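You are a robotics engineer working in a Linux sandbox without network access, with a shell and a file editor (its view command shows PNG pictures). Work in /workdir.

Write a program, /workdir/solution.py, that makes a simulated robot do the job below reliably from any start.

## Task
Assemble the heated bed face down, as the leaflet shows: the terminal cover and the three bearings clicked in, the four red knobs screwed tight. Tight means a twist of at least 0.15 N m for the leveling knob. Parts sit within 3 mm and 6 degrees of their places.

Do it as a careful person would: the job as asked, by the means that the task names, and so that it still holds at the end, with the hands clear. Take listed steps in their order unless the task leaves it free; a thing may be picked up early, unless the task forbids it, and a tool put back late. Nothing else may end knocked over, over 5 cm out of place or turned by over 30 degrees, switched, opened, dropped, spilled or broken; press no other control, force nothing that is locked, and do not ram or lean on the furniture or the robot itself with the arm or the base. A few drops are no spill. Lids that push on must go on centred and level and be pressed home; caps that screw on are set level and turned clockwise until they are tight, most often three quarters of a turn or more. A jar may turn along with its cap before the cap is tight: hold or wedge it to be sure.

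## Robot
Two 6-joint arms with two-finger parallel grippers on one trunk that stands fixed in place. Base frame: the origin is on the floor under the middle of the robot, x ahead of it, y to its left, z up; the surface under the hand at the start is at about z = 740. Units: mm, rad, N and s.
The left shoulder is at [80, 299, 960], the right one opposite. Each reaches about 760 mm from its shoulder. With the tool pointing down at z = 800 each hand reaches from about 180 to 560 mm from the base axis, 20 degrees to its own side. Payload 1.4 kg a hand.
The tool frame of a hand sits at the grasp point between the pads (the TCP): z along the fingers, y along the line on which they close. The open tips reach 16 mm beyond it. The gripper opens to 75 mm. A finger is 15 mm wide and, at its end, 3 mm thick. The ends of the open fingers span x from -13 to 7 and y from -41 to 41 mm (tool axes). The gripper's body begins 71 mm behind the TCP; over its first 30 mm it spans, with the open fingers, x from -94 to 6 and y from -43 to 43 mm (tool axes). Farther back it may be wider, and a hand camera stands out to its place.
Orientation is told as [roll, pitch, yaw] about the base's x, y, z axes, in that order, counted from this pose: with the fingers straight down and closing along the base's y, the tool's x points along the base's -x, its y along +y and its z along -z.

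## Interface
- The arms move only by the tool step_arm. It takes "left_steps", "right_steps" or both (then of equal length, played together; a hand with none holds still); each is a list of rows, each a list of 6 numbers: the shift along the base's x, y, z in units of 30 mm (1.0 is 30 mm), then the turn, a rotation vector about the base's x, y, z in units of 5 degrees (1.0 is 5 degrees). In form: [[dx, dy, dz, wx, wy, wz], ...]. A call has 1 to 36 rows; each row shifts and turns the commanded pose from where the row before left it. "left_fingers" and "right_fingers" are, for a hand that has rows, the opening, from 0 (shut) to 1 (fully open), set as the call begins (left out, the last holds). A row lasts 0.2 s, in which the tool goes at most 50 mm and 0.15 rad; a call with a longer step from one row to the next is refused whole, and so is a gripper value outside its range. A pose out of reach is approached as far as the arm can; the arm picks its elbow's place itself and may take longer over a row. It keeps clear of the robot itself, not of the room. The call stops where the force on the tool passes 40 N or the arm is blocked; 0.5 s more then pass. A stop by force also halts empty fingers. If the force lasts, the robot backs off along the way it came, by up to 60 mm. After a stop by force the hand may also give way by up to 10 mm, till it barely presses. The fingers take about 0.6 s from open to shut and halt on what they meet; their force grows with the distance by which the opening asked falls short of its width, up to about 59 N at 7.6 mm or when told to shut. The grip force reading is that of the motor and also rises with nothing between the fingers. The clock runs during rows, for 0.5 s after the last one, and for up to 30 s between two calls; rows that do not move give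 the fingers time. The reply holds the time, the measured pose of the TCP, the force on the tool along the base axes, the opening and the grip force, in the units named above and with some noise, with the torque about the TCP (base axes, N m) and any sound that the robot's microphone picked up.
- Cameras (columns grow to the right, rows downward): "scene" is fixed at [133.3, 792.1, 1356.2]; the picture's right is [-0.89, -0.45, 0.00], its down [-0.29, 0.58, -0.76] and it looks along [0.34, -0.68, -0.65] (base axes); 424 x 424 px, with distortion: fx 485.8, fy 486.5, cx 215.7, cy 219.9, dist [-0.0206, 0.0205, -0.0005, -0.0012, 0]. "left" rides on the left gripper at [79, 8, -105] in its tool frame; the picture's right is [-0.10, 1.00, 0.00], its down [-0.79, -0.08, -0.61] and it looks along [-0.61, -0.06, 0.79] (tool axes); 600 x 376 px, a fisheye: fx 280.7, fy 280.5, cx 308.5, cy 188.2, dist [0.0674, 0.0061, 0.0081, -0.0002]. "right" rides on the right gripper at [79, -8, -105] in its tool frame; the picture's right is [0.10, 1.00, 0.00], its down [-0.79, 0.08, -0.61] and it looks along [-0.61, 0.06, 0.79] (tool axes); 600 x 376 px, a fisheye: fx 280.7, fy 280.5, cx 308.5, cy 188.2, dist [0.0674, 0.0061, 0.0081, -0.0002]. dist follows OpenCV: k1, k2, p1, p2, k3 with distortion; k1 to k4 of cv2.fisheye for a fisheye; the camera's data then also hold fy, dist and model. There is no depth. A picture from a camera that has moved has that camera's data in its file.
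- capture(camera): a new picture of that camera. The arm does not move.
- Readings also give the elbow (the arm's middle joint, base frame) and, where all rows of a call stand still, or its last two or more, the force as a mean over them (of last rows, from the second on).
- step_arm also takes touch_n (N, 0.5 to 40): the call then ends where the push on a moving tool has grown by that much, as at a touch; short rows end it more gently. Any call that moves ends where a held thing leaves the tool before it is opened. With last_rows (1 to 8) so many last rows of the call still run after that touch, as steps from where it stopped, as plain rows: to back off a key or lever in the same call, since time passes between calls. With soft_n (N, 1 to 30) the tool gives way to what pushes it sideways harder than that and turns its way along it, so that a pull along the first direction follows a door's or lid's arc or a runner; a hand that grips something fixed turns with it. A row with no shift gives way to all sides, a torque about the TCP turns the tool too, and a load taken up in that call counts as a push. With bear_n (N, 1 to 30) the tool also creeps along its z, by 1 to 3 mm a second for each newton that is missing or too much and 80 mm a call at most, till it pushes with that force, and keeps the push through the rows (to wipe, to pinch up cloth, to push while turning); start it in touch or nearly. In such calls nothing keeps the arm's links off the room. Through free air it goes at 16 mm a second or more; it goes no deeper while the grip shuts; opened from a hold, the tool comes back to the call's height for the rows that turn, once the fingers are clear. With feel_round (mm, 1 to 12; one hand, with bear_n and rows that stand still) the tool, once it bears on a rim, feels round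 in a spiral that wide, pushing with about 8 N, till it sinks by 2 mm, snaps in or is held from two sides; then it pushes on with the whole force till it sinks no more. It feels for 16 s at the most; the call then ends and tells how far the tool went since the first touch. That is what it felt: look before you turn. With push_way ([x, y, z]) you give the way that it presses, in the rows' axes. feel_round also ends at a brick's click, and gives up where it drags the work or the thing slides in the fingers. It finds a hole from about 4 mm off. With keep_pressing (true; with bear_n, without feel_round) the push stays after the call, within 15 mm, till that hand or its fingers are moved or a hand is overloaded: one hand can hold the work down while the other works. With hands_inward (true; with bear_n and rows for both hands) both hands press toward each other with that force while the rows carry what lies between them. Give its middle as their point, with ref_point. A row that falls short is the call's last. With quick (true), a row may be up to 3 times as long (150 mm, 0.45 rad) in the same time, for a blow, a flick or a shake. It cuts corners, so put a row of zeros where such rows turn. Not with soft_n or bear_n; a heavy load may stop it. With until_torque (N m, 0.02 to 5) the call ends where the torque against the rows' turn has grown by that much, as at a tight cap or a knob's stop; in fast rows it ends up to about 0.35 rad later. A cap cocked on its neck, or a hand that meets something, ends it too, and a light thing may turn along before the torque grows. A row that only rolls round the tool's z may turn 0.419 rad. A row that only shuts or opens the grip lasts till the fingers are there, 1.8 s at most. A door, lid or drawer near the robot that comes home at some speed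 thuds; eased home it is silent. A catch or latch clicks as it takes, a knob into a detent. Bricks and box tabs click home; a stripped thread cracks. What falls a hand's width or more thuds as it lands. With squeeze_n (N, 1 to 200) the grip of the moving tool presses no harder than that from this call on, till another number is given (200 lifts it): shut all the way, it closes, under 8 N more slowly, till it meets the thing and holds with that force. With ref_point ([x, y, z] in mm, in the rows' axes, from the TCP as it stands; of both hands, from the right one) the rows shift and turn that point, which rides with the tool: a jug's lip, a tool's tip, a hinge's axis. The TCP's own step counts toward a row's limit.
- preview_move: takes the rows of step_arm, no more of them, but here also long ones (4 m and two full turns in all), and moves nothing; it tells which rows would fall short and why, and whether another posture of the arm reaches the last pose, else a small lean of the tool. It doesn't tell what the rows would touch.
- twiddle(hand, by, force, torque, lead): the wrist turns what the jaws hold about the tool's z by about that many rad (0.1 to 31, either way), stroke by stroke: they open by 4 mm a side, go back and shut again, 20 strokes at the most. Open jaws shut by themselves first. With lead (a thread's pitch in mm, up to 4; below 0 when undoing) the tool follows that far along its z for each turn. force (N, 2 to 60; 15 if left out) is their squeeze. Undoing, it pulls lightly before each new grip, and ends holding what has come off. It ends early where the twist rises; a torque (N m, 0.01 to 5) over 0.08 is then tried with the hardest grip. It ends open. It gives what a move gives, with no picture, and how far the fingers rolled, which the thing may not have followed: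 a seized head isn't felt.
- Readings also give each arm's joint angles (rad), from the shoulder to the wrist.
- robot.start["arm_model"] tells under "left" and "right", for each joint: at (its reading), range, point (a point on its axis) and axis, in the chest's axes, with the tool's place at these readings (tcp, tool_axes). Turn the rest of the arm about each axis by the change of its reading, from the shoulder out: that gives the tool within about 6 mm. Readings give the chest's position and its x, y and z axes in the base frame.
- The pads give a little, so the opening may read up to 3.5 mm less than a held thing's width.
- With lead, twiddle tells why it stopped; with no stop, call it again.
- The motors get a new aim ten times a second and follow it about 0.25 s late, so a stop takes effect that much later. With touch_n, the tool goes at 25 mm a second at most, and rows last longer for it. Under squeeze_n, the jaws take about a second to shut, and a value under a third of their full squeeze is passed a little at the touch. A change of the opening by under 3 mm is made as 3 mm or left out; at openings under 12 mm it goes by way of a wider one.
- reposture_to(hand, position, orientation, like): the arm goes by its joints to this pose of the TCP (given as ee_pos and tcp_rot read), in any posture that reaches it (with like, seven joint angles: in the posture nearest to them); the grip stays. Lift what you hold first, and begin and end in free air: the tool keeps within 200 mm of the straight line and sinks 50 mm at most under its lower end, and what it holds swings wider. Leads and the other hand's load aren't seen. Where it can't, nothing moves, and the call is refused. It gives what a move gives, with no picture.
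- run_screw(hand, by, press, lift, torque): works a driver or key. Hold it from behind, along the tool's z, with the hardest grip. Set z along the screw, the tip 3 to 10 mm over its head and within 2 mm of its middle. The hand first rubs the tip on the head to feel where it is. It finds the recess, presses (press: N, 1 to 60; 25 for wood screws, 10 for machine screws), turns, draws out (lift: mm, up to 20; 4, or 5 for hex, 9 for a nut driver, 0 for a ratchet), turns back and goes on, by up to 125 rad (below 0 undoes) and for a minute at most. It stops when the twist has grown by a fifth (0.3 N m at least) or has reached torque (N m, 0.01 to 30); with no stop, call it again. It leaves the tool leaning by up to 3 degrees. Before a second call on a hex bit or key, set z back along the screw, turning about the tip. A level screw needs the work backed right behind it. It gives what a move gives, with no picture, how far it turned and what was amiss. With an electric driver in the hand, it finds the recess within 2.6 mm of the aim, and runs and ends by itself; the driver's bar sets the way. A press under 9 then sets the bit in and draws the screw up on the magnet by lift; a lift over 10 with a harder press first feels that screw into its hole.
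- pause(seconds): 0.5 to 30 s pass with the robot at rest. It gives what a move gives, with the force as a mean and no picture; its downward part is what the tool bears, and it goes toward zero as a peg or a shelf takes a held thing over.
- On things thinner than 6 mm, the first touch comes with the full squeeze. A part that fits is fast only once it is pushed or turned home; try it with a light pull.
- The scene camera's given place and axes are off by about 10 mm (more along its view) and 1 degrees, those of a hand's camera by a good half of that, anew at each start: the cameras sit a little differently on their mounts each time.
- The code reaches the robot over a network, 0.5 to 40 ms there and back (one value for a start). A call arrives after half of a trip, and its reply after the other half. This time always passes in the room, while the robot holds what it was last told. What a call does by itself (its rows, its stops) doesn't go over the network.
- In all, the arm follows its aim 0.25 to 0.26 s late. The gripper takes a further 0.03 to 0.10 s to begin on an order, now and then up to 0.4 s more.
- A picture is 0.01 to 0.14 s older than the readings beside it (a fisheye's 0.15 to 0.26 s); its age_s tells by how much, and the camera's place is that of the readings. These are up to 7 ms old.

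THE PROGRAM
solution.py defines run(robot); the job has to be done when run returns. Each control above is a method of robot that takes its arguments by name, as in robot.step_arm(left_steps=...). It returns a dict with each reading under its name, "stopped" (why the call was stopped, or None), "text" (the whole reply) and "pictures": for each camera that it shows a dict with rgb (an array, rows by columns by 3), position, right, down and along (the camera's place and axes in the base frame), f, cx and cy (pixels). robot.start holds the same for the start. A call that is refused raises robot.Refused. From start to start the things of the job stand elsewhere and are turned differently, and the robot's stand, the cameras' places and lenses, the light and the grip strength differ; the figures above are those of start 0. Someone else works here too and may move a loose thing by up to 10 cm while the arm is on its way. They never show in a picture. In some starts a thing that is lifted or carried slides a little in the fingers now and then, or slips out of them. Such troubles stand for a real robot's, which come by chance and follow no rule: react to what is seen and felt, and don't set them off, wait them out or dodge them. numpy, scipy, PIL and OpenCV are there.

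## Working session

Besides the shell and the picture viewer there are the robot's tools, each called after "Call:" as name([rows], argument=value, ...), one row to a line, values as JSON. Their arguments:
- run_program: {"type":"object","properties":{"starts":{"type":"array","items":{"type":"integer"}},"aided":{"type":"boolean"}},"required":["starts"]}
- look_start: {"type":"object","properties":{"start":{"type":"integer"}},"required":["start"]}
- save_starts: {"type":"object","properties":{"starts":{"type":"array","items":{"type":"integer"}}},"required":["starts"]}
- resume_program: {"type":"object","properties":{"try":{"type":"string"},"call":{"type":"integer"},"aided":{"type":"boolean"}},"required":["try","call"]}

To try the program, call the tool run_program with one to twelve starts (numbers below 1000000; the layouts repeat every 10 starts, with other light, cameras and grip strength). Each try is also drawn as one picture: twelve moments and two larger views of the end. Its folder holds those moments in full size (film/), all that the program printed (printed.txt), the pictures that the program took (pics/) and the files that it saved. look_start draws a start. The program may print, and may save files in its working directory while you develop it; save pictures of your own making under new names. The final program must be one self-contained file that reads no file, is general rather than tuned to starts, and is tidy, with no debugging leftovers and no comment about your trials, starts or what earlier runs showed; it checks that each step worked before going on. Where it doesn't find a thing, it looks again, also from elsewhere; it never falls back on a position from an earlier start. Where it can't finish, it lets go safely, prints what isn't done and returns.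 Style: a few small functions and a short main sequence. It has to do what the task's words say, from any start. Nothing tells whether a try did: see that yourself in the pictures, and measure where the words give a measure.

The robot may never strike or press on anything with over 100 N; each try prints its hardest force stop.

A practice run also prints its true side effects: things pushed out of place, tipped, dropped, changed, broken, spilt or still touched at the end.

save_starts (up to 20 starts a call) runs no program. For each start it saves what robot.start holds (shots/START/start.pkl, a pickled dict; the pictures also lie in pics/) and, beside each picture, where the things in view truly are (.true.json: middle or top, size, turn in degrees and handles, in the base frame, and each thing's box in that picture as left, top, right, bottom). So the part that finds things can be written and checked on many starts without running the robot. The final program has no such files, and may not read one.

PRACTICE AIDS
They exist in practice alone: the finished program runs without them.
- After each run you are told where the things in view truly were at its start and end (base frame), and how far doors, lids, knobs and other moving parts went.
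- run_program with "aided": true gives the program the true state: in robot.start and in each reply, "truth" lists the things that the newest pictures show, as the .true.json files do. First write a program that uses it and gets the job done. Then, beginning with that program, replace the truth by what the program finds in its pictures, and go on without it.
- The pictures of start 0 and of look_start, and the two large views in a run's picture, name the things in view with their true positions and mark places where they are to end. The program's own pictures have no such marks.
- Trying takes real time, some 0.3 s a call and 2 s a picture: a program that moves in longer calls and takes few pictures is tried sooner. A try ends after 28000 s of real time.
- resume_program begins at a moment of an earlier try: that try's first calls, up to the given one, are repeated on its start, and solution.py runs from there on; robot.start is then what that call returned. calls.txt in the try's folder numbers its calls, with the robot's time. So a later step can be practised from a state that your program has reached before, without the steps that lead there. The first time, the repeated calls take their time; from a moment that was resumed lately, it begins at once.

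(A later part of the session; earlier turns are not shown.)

```bash
cd /workdir && ls && wc -l p*.py
```

```text
__pycache__
bsum.sh
crops.py
d_calib.py
dbg.py
dev.py
dev_full.py
devlog.py
ed.py
ex.py
harness.py
jl.py
last.sh
lay.py
mo.py
mont.py
old
p1_base.py
p2_vision.py
p3_things.py
p4_calib.py
p5_bench.py
p6_plan.py
p7_hands.py
p8_knobs.py
p9_main.py
pics
plot.py
rep.py
rig.py
runs
sh.py
shots
sol.py
solution.py
start0
summ.sh
t1.py
t10.py
t11.py
t12.py
t13.py
t14.py
t15.py
t16.py
t17.py
t18.py
t19.py
t2.py
t20.py
t21.py
t22.py
t23.py
t24.py
t25.py
t26.py
t27.py
t28.py
t29.py
t3.py
t30.py
t31.py
t32.py
t33.py
t34.py
t35.py
t36.py
t4.py
t40.py
t41.py
t42.py
t43.py
t44.py
t45.py
t46.py
t47.py
t48.py
t49.py
t5.py
t50.py
t51.py
t52.py
t53.py
t54.py
t55.py
t6.py
t7.py
t8.py
t9.py
v
vis.py
  303 p1_base.py
  231 p2_vision.py
  212 p3_things.py
   66 p4_calib.py
  108 p5_bench.py
  129 p6_plan.py
  183 p7_hands.py
   94 p8_knobs.py
  172 p9_main.py
   13 plot.py
 1511 total
```

```bash
cd /workdir && cat p1_base.py p5_bench.py
```

```text
"""Assemble the heated bed face down, in the order of the leaflet.

Each arm is first calibrated against the bed with its hand camera. Every part is
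then found by colour, measured by fitting its outline, and set by eye and feel.
Frames are 4x4 matrices in the base frame; lengths are in mm, angles in rad.
"""
import contextlib
import copy
import itertools
from collections import namedtuple

import cv2
import numpy as np
from scipy.optimize import least_squares
from scipy.spatial import ConvexHull
from scipy.spatial.transform import Rotation

TABLE = 740.0
DEG = np.pi / 180


class Trouble(Exception):
    """A step did not work."""


# ---------------------------------------------------------------- frames

def frame(at=(0, 0, 0), turn=(0, 0, 0)):
    m = np.eye(4)
    m[:3, :3], m[:3, 3] = cv2.Rodrigues(np.array(turn, float))[0], at
    return m


def spin(axis, angle):
    return frame(turn=np.eye(3)[axis] * angle)


def lifted(m, height):
    return frame((0, 0, height)) @ m


def apply(m, points):
    return np.asarray(points, float) @ m[:3, :3].T + m[:3, 3]


def gap(a, b):
    """Shift and turn, in base axes, that lead from frame a to frame b."""
    return np.r_[b[:3, 3] - a[:3, 3], Rotation.from_matrix(b[:3, :3] @ a[:3, :3].T).as_rotvec()]


def moved(m, step):
    return frame(m[:3, 3] + step[:3], step[3:]) @ frame(-m[:3, 3]) @ m


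def level(x, y, yaw=0.0):
    """A frame on the table."""
    return frame((x, y, TABLE), (0, 0, yaw))


def heading(m):
    return np.arctan2(m[1, 0], m[0, 0])


def upright(m):
    """The frame on the table below this one."""
    return level(*m[:2, 3], heading(m))


inv, norm = np.linalg.inv, np.linalg.norm
DOWN = spin(1, np.pi)


# ---------------------------------------------------------------- kinematics

LINKS = [(2, (0, 0, 0), 0), (1, (20, 0, 0), 0), (1, (0, 0, 264), -np.pi / 2),
         (1, (245, 0, 60), -np.pi / 2), (0, (0, 0, -74), 0), (2, (0, 0, 0), 0)]
FLANGE = frame((-44, 0, -166.3)) @ DOWN
LOWEST = np.array([-2.3, -1.4, 0.56, -1.41, -1.41, -1.94])
HIGHEST = np.array([2.3, 1.9, 2.9, 1.41, 1.41, 1.94])
FRICTION = np.array([6, 21, 15, 13, 11, 11]) * 1e-3      # lag of a moving joint
WRIST_LAG = np.array([0, 0, 0, 0.8, 0.6, 0.6])           # in rows
BREAKAWAY = np.array([11, 26, 20, 17, 14, 12]) * 1e-3    # a pulse moves a joint from here on,
RESPONSE = np.array([0.8, 1.3, 1.3, 0.9, 0.85, 0.85])   # by this share of the rest,
JERK = np.array([2.5, 4.5, 5, 2.5, 1.5, 1.5]) * 1e-3     # with this scatter
BACKLASH = np.array([1.1, 0, 0, 0.3, 0.3, 0.3]) * 1e-3
SAG = 1 + np.array([0, 7, 4, 1.5, -6.5, 0]) * 1e-3      # true angle for each radian read
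LEAN = np.array([0, -0.0143])                          # of the trunk, about x and y


def chain(base, joints):
    """Frames of the six joints and of the tool."""
    frames = [frame(base)]
    for (axis, offset, zero), angle in zip(LINKS, joints):
        frames.append(frames[-1] @ frame(offset, np.eye(3)[axis] * (angle + zero)))
    return frames[1:] + [frames[-1] @ FLANGE]


def jacobian(base, joints, point):
    frames = chain(base, joints)
    axes = np.array([m[:3, link[0]] for m, link in zip(frames, LINKS)])
    return np.vstack([np.cross(axes, [point - m[:3, 3] for m in frames[:6]]).T, axes.T])


def inverse(tools):
    """Joint angles for tool frames; the elbow stays straight where it is too far."""
    x, y, above, _ = np.moveaxis(tools @ inv(FLANGE), (-2, -1), (0, 1))
    swing = np.arctan2(y[3], x[3])
    ahead, aside = x * np.cos(swing) + y * np.sin(swing), y * np.cos(swing) - x * np.sin(swing)
    pitch, lean, roll = np.arctan2(ahead[2], above[2]), -np.arcsin(aside[2]), np.arctan2(aside[0], aside[1])
    out, up = ahead[3] - 20 + 74 * np.sin(pitch), above[3] + 74 * np.cos(pitch)
    upper, fore = 264, np.hypot(245, 60)
    bend = np.arccos(np.clip((out ** 2 + up ** 2 - upper ** 2 - fore ** 2) / (2 * upper * fore), -1, 1))
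    shoulder = np.arctan2(out, up) - np.arctan2(fore * np.sin(bend), upper + fore * np.cos(bend))
    elbow = bend + np.arctan2(60, 245)
    return np.stack([swing, shoulder, elbow, pitch + np.pi - shoulder - elbow, lean, roll], -1)


# ---------------------------------------------------------------- the arm

class Arm:
    """One arm, steered joint by joint so that friction can be allowed for."""

    def __init__(self, robot, name):
        self.robot, self.name, self.side = robot, name, 1 if name == "left" else -1
        self.base = np.array([60, 300.0 * self.side, 960])
        picture = robot.start["pictures"][name]
        axes = np.array([picture["right"], picture["down"], picture["along"]]).T
        given = frame(picture["position"], Rotation.from_matrix(axes).as_rotvec())
        self.mount = inv(self.read_tool(robot.start)) @ given
        self.errors = np.zeros(17)            # joint zeros, base shift and lean, camera shift and turn
        self.joints = self.aim = self.read_joints(robot.start)
        self.way, self.breakaway = np.zeros(6), np.array([BREAKAWAY, BREAKAWAY])
        self.balance, self.snaps, self.load, self.other = np.float32(1), 0, None, None
        self.take(robot.start)

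    def read_tool(self, reply):
        turn = Rotation.from_euler("xyz", reply[self.name + "_tcp_rot"]).as_rotvec()
        return frame(reply[self.name + "_ee_pos"], turn) @ DOWN

    def read_joints(self, reply):
        q, tool = reply[self.name + "_joint angles"], self.read_tool(reply)
        joints = np.array([-self.side * q[0], q[1], q[3], q[4], self.side * (q[5] - np.pi / 2), self.side * q[6]])
        scale = np.array([4, 4, 4, 1500, 1500, 1500])
        jac = scale[:, None] * jacobian(self.base, joints, tool[:3, 3])
        miss = scale * gap(chain(self.base, joints)[-1], tool)
        return joints + np.linalg.solve(jac.T @ jac + np.eye(6) * 1500 ** 2, jac.T @ miss)

    def take(self, reply):
        joints = self.read_joints(reply)
        self.went, self.joints, self.reply = joints - self.joints, joints, reply
        self.way = np.clip(self.way + self.went / 0.004, -1, 1)
        self.width = reply[self.name + "_width"]
        self.snaps += "snap" in str(reply.get("heard"))
        return reply

    def stand(self, errors):
        return frame(self.base + errors[6:9], (*LEAN + errors[9:11], 0))

    def tool(self, joints=None, way=None, errors=None):
        """Where the tool truly is at these readings."""
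        joints = self.joints if joints is None else joints
        way = self.way if way is None else way
        errors = self.errors if errors is None else errors
        return self.stand(errors) @ chain((0, 0, 0), joints * SAG + errors[:6] - BACKLASH * way)[-1]

    def held(self):
        """Where the part in hand is."""
        return self.tool() @ self.load.hold

    def eye(self, errors=None):
        """The camera in the tool frame."""
        errors = self.errors if errors is None else errors
        return self.mount @ frame(errors[11:14], errors[14:])

    def solve(self, tool):
        return (inverse(inv(self.stand(self.errors)) @ tool) - self.errors[:6]) / SAG

    def strain(self, tools):
        """How awkward tool frames are for the arm; infinite out of reach or too near the trunk."""
        joints, ahead = self.solve(tools), tools[..., 0, :] @ np.array([(40, 0, -166, 1), (-44, 0, -70, 1)]).T
        within = ((joints > LOWEST) & (joints < HIGHEST)).all(-1) & (ahead > (222, 262)).all(-1)
        elbow, lean, roll = np.maximum(1.2 - joints[..., 2], 0), joints[..., 4], joints[..., 5]
        return np.where(within, (elbow / 0.35) ** 2 + (lean / 0.7) ** 2 + (roll / 1.6) ** 4, np.inf)

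    def azimuth(self, point):
        return np.arctan2(point[1] - self.base[1], point[0] - self.base[0])

    def play(self, aims, opening=None, **options):
        """Send the motors through these joint angles, a row or more each; returns why they stopped, if they did."""
        rows = []
        for aim in aims:
            for count in itertools.count(1):
                tools = np.array([chain(self.base, joints)[-1] for joints in np.linspace(self.aim, aim, count + 1)])
                tools[:, :3, 3] = tools[:, :3, 3].round(1)      # the robot keeps its command in tenths of a mm
                steps = np.array([gap(*pair) for pair in zip(tools, tools[1:])])
                if max(norm(steps[:, :3], axis=1).max() / 48, norm(steps[:, 3:], axis=1).max() / 0.145,
                       abs(aim - self.aim).max() / count / 0.25) < 1:
                    break
            rows += (steps / np.repeat([30, 5 * DEG], 3)).tolist()
            self.aim = aim
        if opening is not None:
            options[self.name + "_fingers"] = float(np.clip(opening / 75, 0, 1))
        before = self.joints
        for first in range(0, len(rows), 36):
            reply = self.take(self.robot.step_arm(**{self.name + "_steps": rows[first:first + 36]}, **options))
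            if any("out of reach" in key for key in reply):
                self.rest()
                raise Trouble("the %s arm fell short of a pose" % self.name)
            if reply["stopped"]:
                self.rest()
                break
        self.went = self.joints - before
        return reply["stopped"]

    def rest(self):
        """Tell the motors of both arms to stay where they are."""
        reply = self.reply
        for arm in (self.other, self):
            arm.take(reply)
            arm.aim = arm.joints
            with contextlib.suppress(self.robot.Refused):
                reply = arm.take(self.robot.reposture_to(hand=arm.name, position=reply[arm.name + "_ee_pos"],
                                                         orientation=reply[arm.name + "_tcp_rot"]))

    def grip(self, opening):
        """Set the fingers and wait till they are there."""
        self.play([self.aim] * 5, opening)

    def relax(self):
        """Stop pressing."""
        self.play(np.linspace(self.aim, self.joints, 4)[1:])

    def follow(self, path, opening=None, **options):
        """Go through these joint angles, leading each joint by its friction and lag."""
        path = np.array([self.joints, *path, path[-1], path[-1]])
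        ahead = np.diff(path, axis=0)
        going = abs(path - path[0]).max(0) > 0.002
        way, aims = np.zeros(6), []
        for k in range(len(ahead) - 1):
            way = np.where(going & (abs(ahead[k]) > 1e-4), np.sign(ahead[k]), way)
            aims.append(path[k + 1] + FRICTION * way + WRIST_LAG * ahead[k + 1])
        return self.play(aims + [aims[-1], path[-1]], opening, **options)

    def nudge(self, step):
        """Shift joints a little by a short pulse, and learn from the outcome how hard they stick."""
        way = (step > 0).astype(int), np.arange(6)
        pulse = self.joints + np.sign(step) * self.breakaway[way] + step / RESPONSE
        self.play([pulse, pulse, self.joints + step])
        short = np.sign(step) * (step - self.went)
        self.breakaway[way] += np.where(short > 0.7 * abs(step), 0.002, np.clip(0.25 * short, -0.002, 0.002))
        self.breakaway = np.clip(self.breakaway, 0.6 * BREAKAWAY, 1.4 * BREAKAWAY)

    def go(self, path, opening=None):
        stopped = self.follow(path, opening)
        if stopped:
            raise Trouble(stopped)

    def line(self, tool, pace=15, opening=None):
        """Go straight to a tool frame, by about pace mm a row."""
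        here = self.tool(way=0)
        step = gap(here, tool)
        count = int(max(norm(step[:3]), norm(step[3:]) * 300) / pace) + 1
        self.go([self.solve(moved(here, step * k / count)) for k in range(1, count + 1)], opening)

    def travel(self, tool, opening=None, height=85):
        """Go to a tool frame by the joints, with the grasp point at least this far over the table."""
        here = self.tool(way=0)
        up, over = (lifted(m, max(TABLE + height - m[2, 3], 0)) for m in (here, tool))
        path = []
        for start, end, pace in ((here, up, 0.06), (up, over, 0.1), (over, tool, 0.06)):
            start, end = self.solve(start), self.solve(end)
            for joints in np.linspace(start, end, int(abs(end - start).max() / pace) + 2)[1:]:
                sag = min(self.tool(start)[2, 3], self.tool(end)[2, 3]) - self.tool(joints)[2, 3]
                path.append(self.solve(lifted(self.tool(joints, 0), sag)) if sag > 2 else joints)
        self.go(path, opening)

    def settle(self, tool, point=(0, 0, 0), within=0.5, lever=50, rise=1.0):
        """Creep to a tool frame, judged at a point of the tool, with as few joints as will do."""
        weight, goal = np.array([1, 1, rise, lever, lever, lever]), tool @ frame(point)
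        for _ in range(12):
            here = self.tool() @ frame(point)
            miss = weight * gap(here, goal)
            if norm(miss) < within:
                break
            jac = weight[:, None] * jacobian(self.base, self.joints, here[:3, 3])
            step = fewest_joints(jac, miss)
            if not step.any():
                break
            self.nudge(step + 0.5 * np.sign(step) * BACKLASH * (1 - np.sign(step) * self.way))
        return norm(weight * gap(self.tool() @ frame(point), goal))


def fewest_joints(jac, miss):
    """The joint step that leaves the least miss, given that each joint moved adds its scatter."""
    best, least = np.zeros(6), miss @ miss
    for use in map(np.array, itertools.product((False, True), repeat=6)):
        part = jac[:, use]
        step = np.linalg.solve(part.T @ part + np.eye(use.sum()) * 200, part.T @ miss)
        cost = norm(part @ step - miss) ** 2 + 0.4 * norm(part * JERK[use]) ** 2
        if cost < least:
            best, least = np.zeros(6), cost
            best[use] = step
    return best
# ---------------------------------------------------------------- the bench

# seats: where the parts go, on the bed. symmetry: in how many turns a part fits. widths: across its y and x.
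# grip: where the pads go. entry: how far over its seat it first meets the bed. deep: how much lower it is
# surely on. play: how far off it may be.
Kind = namedtuple("Kind", "seats symmetry widths grip entry deep play")
KINDS = {"cover": Kind([(*TERMINAL, BED_TOP)], 2, (21.6, 31.6), (0, 0, 9), 10, 6, 0.6),
         "spacer": Kind([(*at, BED_TOP) for at in SCREWS], 24, (16, 16), (0, 0, 10), 42, 6, 1.0),
         "carriage": Kind([(0, 0, 22)], 1, (13.7, 34), (0, 0, 17), 24, 6, 0.7),
         "bearing": Kind([(*at, 27) for at in HOLDERS], 2, (15, 45), (0, 0, 8.5), 4, 4.7, 0.7),
         "knob": Kind([(*at, 29) for at in SCREWS], 24, (35, 35), (0, 0, 9), 17, 5, 0.5),
         "bed": Kind([], 1, (14, 24), (*TERMINAL, 10.5), 0, 0, 0)}


def holders_outline(eye):
    """The lime parts of the carriage as it sits on the bed."""
    return [(cluster([box + KINDS["carriage"].seats[0] for box in LIME], eye), "lime")]


def measure(view, kind, guess, doubt, least=0.4):
    """Where a thing stands, about doubt from a guess and at its height; None if it isn't there."""
    yaws, fits = (-10, 0, 10) if kind == "knob" else (0,), []
    for shift in 0.8 * doubt * np.array([(0, 0, 0), (1, 0, 0), (-1, 0, 0), (0, 1, 0), (0, -1, 0)]):
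        fits.append(best_fit(view, OUTLINES[kind], guess @ frame(shift), yaws,
                             (doubt, doubt, 0.5, 0.003, 0.003, 0.1), doubt + 2))
        if fits[-1][1] > 0.75 or doubt < 4:
            break
    place, share = max(fits, key=lambda found: found[1])
    dev("locate", view, kind, guess, place, share)  # DEV
    return place if share > least else None


def locate(view, kind, guess, doubt):
    place = measure(view, kind, guess, doubt)
    if place is None:
        raise Trouble("the %s is not where it should be" % kind)
    return place


class Bench:
    """The two arms, and what is known of where things lie."""

    def __init__(self, robot):
        self.arms = [Arm(robot, name) for name in ("left", "right")]
        self.arms[0].other, self.arms[1].other = self.arms[::-1]
        self.bed, self.loose, self.mounted = None, [], []
        self.turns, self.tight, self.whim = dict.fromkeys(KINDS["knob"].seats, 0), [], 0
        self.table = self.clutter = np.zeros(GRID.shape[:2], bool)

    def make_room(self, worker=None):
        """Take all arms but this one out of the way."""
        for arm in self.arms:
            park = frame((270, 420 * arm.side, 930)) @ DOWN
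            if arm is not worker and norm(gap(arm.tool(), park)[:3]) > 30:
                arm.travel(park)

    def snaps(self):
        return sum(arm.snaps for arm in self.arms)

    def things(self):
        return [("bed", self.bed)] + [(kind, self.bed @ seat) for kind, seat in self.mounted] + self.loose

    def heights(self, without):
        """How high things stand over each cell of the table."""
        return np.maximum(relief([thing for thing in self.things() if thing[1] is not without]), 16 * self.clutter)

    def take_stock(self, shift=0):
        """Look over the whole table for the bed, the loose parts and whatever else stands about."""
        views = []
        for arm in self.arms:
            self.make_room(arm)
            views += survey(arm, shift)
        beds = [found for view in views for found in sight_bed(view)]
        if beds:
            bed = upright(max(beds, key=lambda found: found[1])[0])
            self.bed = bed @ spin(2, np.round(heading(inv(bed) @ self.bed) / np.pi * 2) * np.pi / 2)
        self.loose = []
        for view in views:
            for kind, place in self.things():
                view.hide(place, SHAPES[kind])
        for kind, facts in KINDS.items():
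            wanted = len(facts.seats) - sum(other == kind for other, _ in self.mounted)
            self.loose += [(kind, place) for place in gather(views, kind)[:wanted]] if wanted > 0 else []
        self.table = self.table | spanned(np.vstack([corners_of(*thing) for thing in self.things()]))
        other = ~np.any([bare_wood(view) for view in views], axis=0) & (distance_from(relief(self.things()) > 0) > 20)
        other &= GRID[..., 0] > GRID[self.table][:, 0].min()
        self.clutter = cv2.morphologyEx(other.astype(np.uint8), cv2.MORPH_OPEN, np.ones((3, 3))) > 0
        dev("stock", self)  # DEV

    def look(self, arm, doubt=5):
        """Take a picture and place the bed by it, unless it is hidden; with a bearing in hand, by the holders."""
        view = View(arm)
        by_holders = arm.load is not None and arm.load.kind == "bearing"
        if arm.load is not None:
            check_load(view)
            view.hide(view.tool @ arm.load.hold, SHAPES[arm.load.kind])
        plain = copy.copy(view)
        for kind, seat in self.mounted:
            if kind == "bearing" or not by_holders:
                view.hide(self.bed @ seat, SHAPES[kind])
        outline = holders_outline if by_holders else bed_outline
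        bed, share = fit(view, outline, upright(self.bed), (doubt, doubt, 0.8, 0.003, 0.003, 0.03), doubt + 2)
        dev("look", view, by_holders, self.bed, bed, share)  # DEV
        if share > 0.4:
            self.bed = bed
        elif length_in_view(view, outline, self.bed) > 150:
            raise Trouble("the bed is not where it should be")
        return plain
```

```bash
cd /workdir && cat p6_plan.py p7_hands.py
```

```text
# ---------------------------------------------------------------- choosing grips

PAD, TIP = np.array([-0.5, 0, 9]), np.array([3, 0, 14])      # where the fingers grip, and where they press
TURNS, TILTS = np.arange(24) * 15 * DEG, np.arange(-12, 47, 3.6) * DEG
FINGER_POINTS = np.array([(x, y, z) for z, outer, back in ((14, 3, -3), (4, 5, -11), (-6, 7, -13), (-16, 9, -16),
                                                           (-29, 15, -24), (-42, 22, -34), (-62, 24, -45))
                          for x in (back, 6) for y in (0, outer)], float)
CAMERA_POINTS = np.array([(85, 0, -113) + 25 * np.array([np.cos(a) * np.cos(b), np.sin(b), np.sin(a) * np.cos(b)])
                          for a in (0, 0.8, 1.6) for b in (-0.9, 0, 0.9)])
Move = namedtuple("Move", "cost arm kind place grip width goal")


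def hand(point, yaw, tilt, at=PAD):
    """The tool with its pads at the point, the fingers pointing tilt from the vertical toward yaw."""
    return frame(point) @ spin(2, yaw) @ spin(1, -tilt) @ DOWN @ frame(-at)


def grips(kind):
    """Tool frames in a part's frame, by turn and tilt."""
    return np.array([[hand(np.add(KINDS[kind].grip, (0, 0, 2.5 * abs(np.sin(tilt)))), turn, tilt)
                      for tilt in TILTS] for turn in TURNS])


def grip_width(kind, turn):
    return KINDS[kind].widths[turn // 6 % 2]


def askew(kind, every):
    """Infinite for the turns at which the fingers would not lie flat on the part."""
    return np.where((np.arange(24) % every == 0) | (KINDS[kind].symmetry == 24), 0, np.inf)[:, None]


def crowding(tools, points, heights):
    """A cost for points of the hand that come near things; infinite where they would touch."""
    points = np.swapaxes(tools[..., :3, :3] @ points.T + tools[..., :3, 3:], -1, -2)
    near, touch = ((points[..., 2] < TABLE + 1 + cv2.dilate(heights, np.ones((size, size)))[cells(points)]).any(-1)
                   for size in (5, 2))
    return np.where(touch, np.inf, 2.0 * near)


def effort(arms, kind, places, heights):
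    """How awkward each grip is at these places, by place, arm, turn and tilt."""
    tools = np.array(places)[:, None, None] @ grips(kind)
    cost = crowding(tools, CAMERA_POINTS, heights) + (TILTS / 0.7) ** 2
    return np.stack([cost + np.maximum(arm.strain(tools), arm.strain(lifted(tools, 80))) for arm in arms], 1)


def effort_to_take(arms, kind, place, heights):
    """As effort, with the room that the open fingers need."""
    cost = effort(arms, kind, [place], heights)[0] + askew(kind, 6)
    for turn, tools in enumerate(place @ grips(kind)):
        finger = FINGER_POINTS + (0, grip_width(kind, turn) / 2 + 8, 0)
        cost[:, turn] += crowding(tools, np.vstack([finger, finger * (1, -1, 1)]), heights)
    return cost


def cheapest(costs):
    return (costs.min(), *np.unravel_index(costs.argmin(), costs.shape))


def plan(bench, kind, place, seat, avoid=None):
    """The best first move toward a seat: straight there, or to a free spot for a better grip.

    With avoid (a mask of cells), the part is only to be moved clear of these.
    """
    heights = bench.heights(place)
    taking = effort_to_take(bench.arms, kind, place, heights) + bench.whim
    setting = effort(bench.arms, kind, [seat], heights * (avoid is None))[0] + ((TILTS - 0.08) / 0.27) ** 2
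    period = 24 // KINDS[kind].symmetry
    setting = np.stack([np.roll(setting, -turn, 1) for turn in range(0, 24, period)])
    setting += askew(kind, 12 if kind == "bearing" else 6)
    cost, variant, arm, turn, tilt = cheapest(taking + setting + (0 if avoid is None else np.inf))
    best = (cost, arm, turn, tilt, seat @ spin(2, TURNS[variant * period]))
    room = distance_from((heights > 0) | (False if avoid is None else avoid))
    radius = norm(corners_of(kind, np.eye(4))[:, :2], axis=1).max()
    free = bench.table & (room > radius + (8 if kind == "carriage" else 28)) & (GRID[..., 0] < 600)
    for spot in GRID[::6, ::6][free[::6, ::6]] if cost > 5 else []:
        resting = effort(bench.arms, kind, [frame(spot)], heights)[0]
        resting = np.stack([np.roll(resting, -turn, 1) for turn in range(24)])
        onward = (resting + setting.min(0)).min((1, 2, 3), keepdims=True) + 3 + norm(spot - place[:3, 3]) / 300
        cost, yaw, arm, turn, tilt = cheapest(taking + resting + onward)
        best = min(best, (cost, arm, turn, tilt, level(*spot[:2], TURNS[yaw])), key=lambda option: option[0])
    cost, arm, turn, tilt, goal = best
    return Move(cost, bench.arms[arm], kind, place, grips(kind)[turn, tilt], grip_width(kind, turn), goal)


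def plan_rake(bench, kind, place):
    """The arm, the tool frame on the part and the pull that leave it easiest to grip.

    A bearing is either dragged along its axis or rolled across it, from behind.
    """
    heights, options = bench.heights(place), []
    room, top = distance_from(heights > 0), SHAPES[kind][0][:, 2].max()
    for arm, turn in itertools.product(bench.arms, range(0, 24, 6 if kind == "bearing" else 1)):
        way = apply(spin(2, heading(place) + TURNS[turn]), (1, 0, 0))
        nearing = -way @ apply(spin(2, arm.azimuth(place[:3, 3])), (1, 0, 0))
        if nearing < 0.5:
            continue
        spot = apply(place, (0, 0, top)) - way * (20 if kind == "bearing" and turn % 12 else 4)
        gain = min(effort_to_take(bench.arms, kind, frame(55 * way) @ place, heights).min(), 20)
        tight = max(30 - room[cells(place[:3, 3] + np.outer(range(20, 90, 10), way))].min(), 0)
        for tilt, roll in itertools.product(np.arange(10, 64, 4) * DEG, (0, -1.6, 1.6)):
            tool = hand(spot, arm.azimuth(spot), tilt, TIP) @ spin(2, roll)
            tool = frame(spot - apply(tool, TIP)) @ tool
            tools = np.array([frame(shift) @ tool for shift in ((0, 0, 60), (0, 0, -top), 70 * way - (0, 0, top))])
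            cost = (arm.strain(tools) + crowding(tools, CAMERA_POINTS, heights)).max() + (tilt / 0.5) ** 2
            options.append((cost + gain + tight - 10 * nearing, arm, tool, 70 * way))
    cost, arm, tool, pull = min(options, key=lambda option: option[0])
    if not np.isfinite(cost):
        raise Trouble("the %s is out of reach" % kind)
    return arm, tool, pull


def berth(bench):
    """A place for the bed at which each arm reaches the screws on its side, and the cells on the way there."""
    skew = (heading(bench.bed) + np.pi / 4) % (np.pi / 2) - np.pi / 4
    here, borne = corners_of("bed", bench.bed), [(*at, 0) for at in (*10 * CORNERS, TERMINAL)]
    beside, fixed, best = distance_from(spanned(here)) < 5, distance_from(bench.clutter), (np.inf,)
    parts = [(distance_from(relief([part]) > 0), 4 if part[0] == "carriage" else 0.4) for part in bench.loose]
    for x, y in itertools.product(range(390, 470, 6), range(-60, 61, 6)):
        goal = level(x, y, heading(bench.bed) - np.clip(skew, -0.4, 0.4))
        screws = apply(goal, KINDS["knob"].seats)
        reach = np.hypot(screws[:, 0] - 60, 300 - abs(screws[:, 1])).max()
        way = spanned(np.vstack([here, corners_of("bed", goal)])) & ~beside
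        cost = (max(reach - 500, 0) / 5 + max(20 - fixed[way].min(initial=99), 0) + abs(y) / 40
                + norm(gap(bench.bed, goal)[:2]) / 80 + 30 * (~bench.table[cells(apply(goal, borne))]).sum()
                + sum(toll for distance, toll in parts if distance[way].min(initial=99) < 14))
        best = min(best, (cost, goal, way), key=lambda option: option[0])
    return best[1:]
# ---------------------------------------------------------------- handling

STIFFNESS = np.array([80, 80, 80, 10, 10, 10]) * 1e3       # N mm for a radian
SEARCH = [(0, 0), (-1, 0), (1, 0), (-2, 0), (2, 0), (0, 1), (0, -1), (-1, 1), (1, -1), (1, 1), (-1, -1)]
Load = namedtuple("Load", "kind hold width origin")


def swing_down(arm, point):
    """Which way the point goes, for each mm that it sinks, when only the shoulder gives."""
    way = jacobian(arm.base, arm.joints, point)[:3, 1]
    return way / -way[2]


def dab(arm, depth, force=4):
    """Sink by the shoulder alone, to that depth or until it presses; returns how far it sank."""
    top = arm.tool()[2, 3]
    lever = -jacobian(arm.base, arm.joints, arm.tool()[:3, 3])[2, 1]
    limit, step = FRICTION[1] + force * lever / STIFFNESS[1], 0.036
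    while top - arm.tool()[2, 3] < depth and arm.aim[1] - arm.joints[1] < limit:
        if arm.play(np.linspace(arm.aim, arm.aim + np.eye(6)[1] * step, 4)[1:]):
            break
        step = 0.014
    return top - arm.tool()[2, 3]


def touch(arm, tool, point):
    """Come down gently on whatever lies under a tool frame; returns how far beyond it the tool went."""
    above = frame(-4 * swing_down(arm, apply(tool, point))) @ tool
    arm.line(above, 8)
    arm.settle(above, point, 1.0, rise=0.5)
    dab(arm, 16, 3)
    return (tool - arm.tool())[2, 3]


def press(arm, joints, force):
    """Push straight down with the fingertips, each joint wound up for its share."""
    lever = jacobian(arm.base, joints, apply(chain(arm.base, joints)[-1], TIP))[2]
    arm.play(np.linspace(arm.aim, joints - force * lever / STIFFNESS, 4)[1:])


def check_load(view):
    """Make sure that the part is still in the fingers, and keep track of it if it has slid."""
    load = view.arm.load
    if view.width < load.width - 4.5:
        raise Trouble("the %s slipped out of the fingers" % load.kind)
    expected = view.tool @ load.hold
    found, share = fit(view, OUTLINES[load.kind], expected, (2, 2, 2, 0.05, 0.05, 0.05), 8)
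    before, after = (view.pixels(corners_of(load.kind, place)) for place in (expected, found))
    dev("load", view, expected, found, share, norm(after - before, axis=1).mean())  # DEV
    if share > 0.6 and norm(after - before, axis=1).mean() > 2:
        view.arm.load = load._replace(hold=inv(view.tool) @ found)


def straddle(arm, tool, within, lever):
    """Come straight down to a tool frame, with the open fingers on either side of a part."""
    if arm.tool()[2, 3] > tool[2, 3] + 10:
        arm.line(lifted(tool, 20), 8)
        arm.settle(lifted(tool, 20), PAD, 2.5, lever=20, rise=0.3)
        arm.line(tool, 7)
    arm.settle(tool, PAD, within, lever)


def pick(bench, move):
    """Take a part as planned; returns the move's goal, turned to suit how a round part was met."""
    arm, kind, is_round = move.arm, move.kind, KINDS[move.kind].symmetry == 24
    dev("move", bench, move)  # DEV
    bench.make_room(arm)
    arm.travel(lifted(move.place @ move.grip, 35), move.width + 16)
    arm.rest()
    found = locate(View(arm), kind, move.place, 6)
    straddle(arm, level(*found[:2, 3], heading(move.place if is_round else found)) @ move.grip, 1.0, 50)
    arm.grip(move.width - 6)
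    if abs(arm.width - move.width + 1) > 3:
        raise Trouble("the grip missed the %s" % kind)
    view = View(arm)
    centred = upright(frame(-apply(inv(view.tool) @ found, KINDS[kind].grip)[1] * view.tool[:3, 1]) @ found)
    found = measure(view, kind, centred, 2)
    found = centred if found is None else found
    dev("hold", view, centred, found)  # DEV
    arm.load = Load(kind, inv(view.tool) @ found, move.width, found)
    bench.loose = [part for part in bench.loose if part[1] is not move.place]
    return move.goal @ spin(2, heading(inv(move.place) @ found) * is_round)


def rake(bench, kind, place):
    """Draw a part that cannot be gripped to a better place with the fingertips."""
    arm, tool, pull = plan_rake(bench, kind, place)
    bench.make_room(arm)
    arm.travel(lifted(tool, 40), 0)
    found = locate(View(arm), kind, place, 8)
    touch(arm, frame(gap(place, found)[:3] * (1, 1, 0)) @ tool, TIP)
    dev("rake", arm, tool, pull)  # DEV
    arm.line(frame(pull - (0, 0, 15)) @ arm.tool(), 4)
    dev("rake", arm, tool, pull)  # DEV
    arm.line(lifted(arm.tool(), 40), 8)
    bench.take_stock()


def carry(arm, tool):
    arm.travel(tool, height=110 if arm.load.kind == "carriage" else 85)


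def release(arm):
    """Open the fingers and draw them up."""
    arm.relax()
    arm.grip(arm.load.width + 10)
    arm.load = None
    arm.line(lifted(arm.tool(), 30), 8)


def put_down(bench, arm, goal):
    """Set the part in hand on the table."""
    kind, tool = arm.load.kind, goal @ inv(arm.load.hold)
    carry(arm, lifted(tool, 20))
    touch(arm, tool, PAD)
    place = upright(arm.held())
    release(arm)
    bench.loose.append((kind, upright(locate(View(arm), kind, place, 6))))


def line_up(bench, arm, door, shift):
    """Hold the part just so that, on sinking, it meets the bed at the door; returns its height over that."""
    facts = KINDS[arm.load.kind]
    for _ in range(3):
        hold, target = arm.load.hold, frame(shift) @ bench.bed @ door
        way = swing_down(arm, target[:3, 3])
        arm.settle(frame(-2.5 * way) @ target @ inv(hold), hold[:3, 3], 0.6 * facts.play,
                   lever=60 if arm.load.kind == "carriage" else 20, rise=0.45)
        bench.look(arm)
        miss = gap(frame(shift) @ bench.bed @ door, arm.held())
        dev("miss", miss, way)  # DEV
        if norm(miss[:3] + way * miss[2]) < 0.65 * facts.play and miss[2] > 0.3:
            break
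    return miss[2]


def insert(bench, arm, seat, offsets):
    """Bring the part in hand down to its seat, feeling for the way in at one offset after another."""
    facts = KINDS[arm.load.kind]
    door = lifted(seat, facts.entry)
    tool = bench.bed @ door @ inv(arm.load.hold)
    ahead = -tool[:3, 0] * (1, 1, 0) / norm(tool[:2, 0])
    high = lifted(tool, max(TABLE + 85 - tool[2, 3], 14))
    back = frame(-40 * ahead) @ high
    carry(arm, back if np.isfinite(arm.strain(back)) else high)
    bench.look(arm, 8)
    arm.travel(lifted(bench.bed @ door, 14) @ inv(arm.load.hold))
    bench.look(arm)
    arm.line(lifted(bench.bed @ door, 5) @ inv(arm.load.hold), 5)
    snaps = arm.snaps
    for along, across in itertools.islice(offsets, 7):
        height = line_up(bench, arm, door, 1.3 * facts.play * (along * ahead + across * np.cross((0, 0, 1), ahead)))
        depth = dab(arm, height + facts.deep + 1) - height
        dev("dab", arm, along, across, depth)  # DEV
        if depth > facts.deep or arm.snaps > snaps:
            break
        arm.relax()
        arm.nudge(-np.eye(6)[1] * 0.008)
    else:
        raise Trouble("the %s did not go on" % arm.load.kind)
    if facts.entry > 10:
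        arm.line(lifted(bench.bed @ seat, 2) @ inv(arm.load.hold), 4)
    dab(arm, 10, 3)
    dev("seated", arm, gap(bench.bed @ seat, arm.held()))  # DEV
    if gap(bench.bed @ seat, arm.held())[2] > 8:
        raise Trouble("the %s did not go down to its seat" % arm.load.kind)


def click(arm, kind, place):
    """Press on a part's top with the fingertips until it is heard to snap in; returns whether it did."""
    top = apply(place, (0, 0, SHAPES[kind][0][:, 2].max()))
    tool = frame(top - apply(arm.tool(), TIP)) @ arm.tool()
    snaps = arm.snaps
    arm.grip(5)
    touch(arm, tool, TIP)
    joints = arm.joints
    for force in range(10, 35, 4):
        if arm.snaps == snaps:
            press(arm, joints, force)
            dev("press", arm, force, tool)  # DEV
    arm.relax()
    arm.line(lifted(tool, 22), 8)
    return arm.snaps > snaps
```

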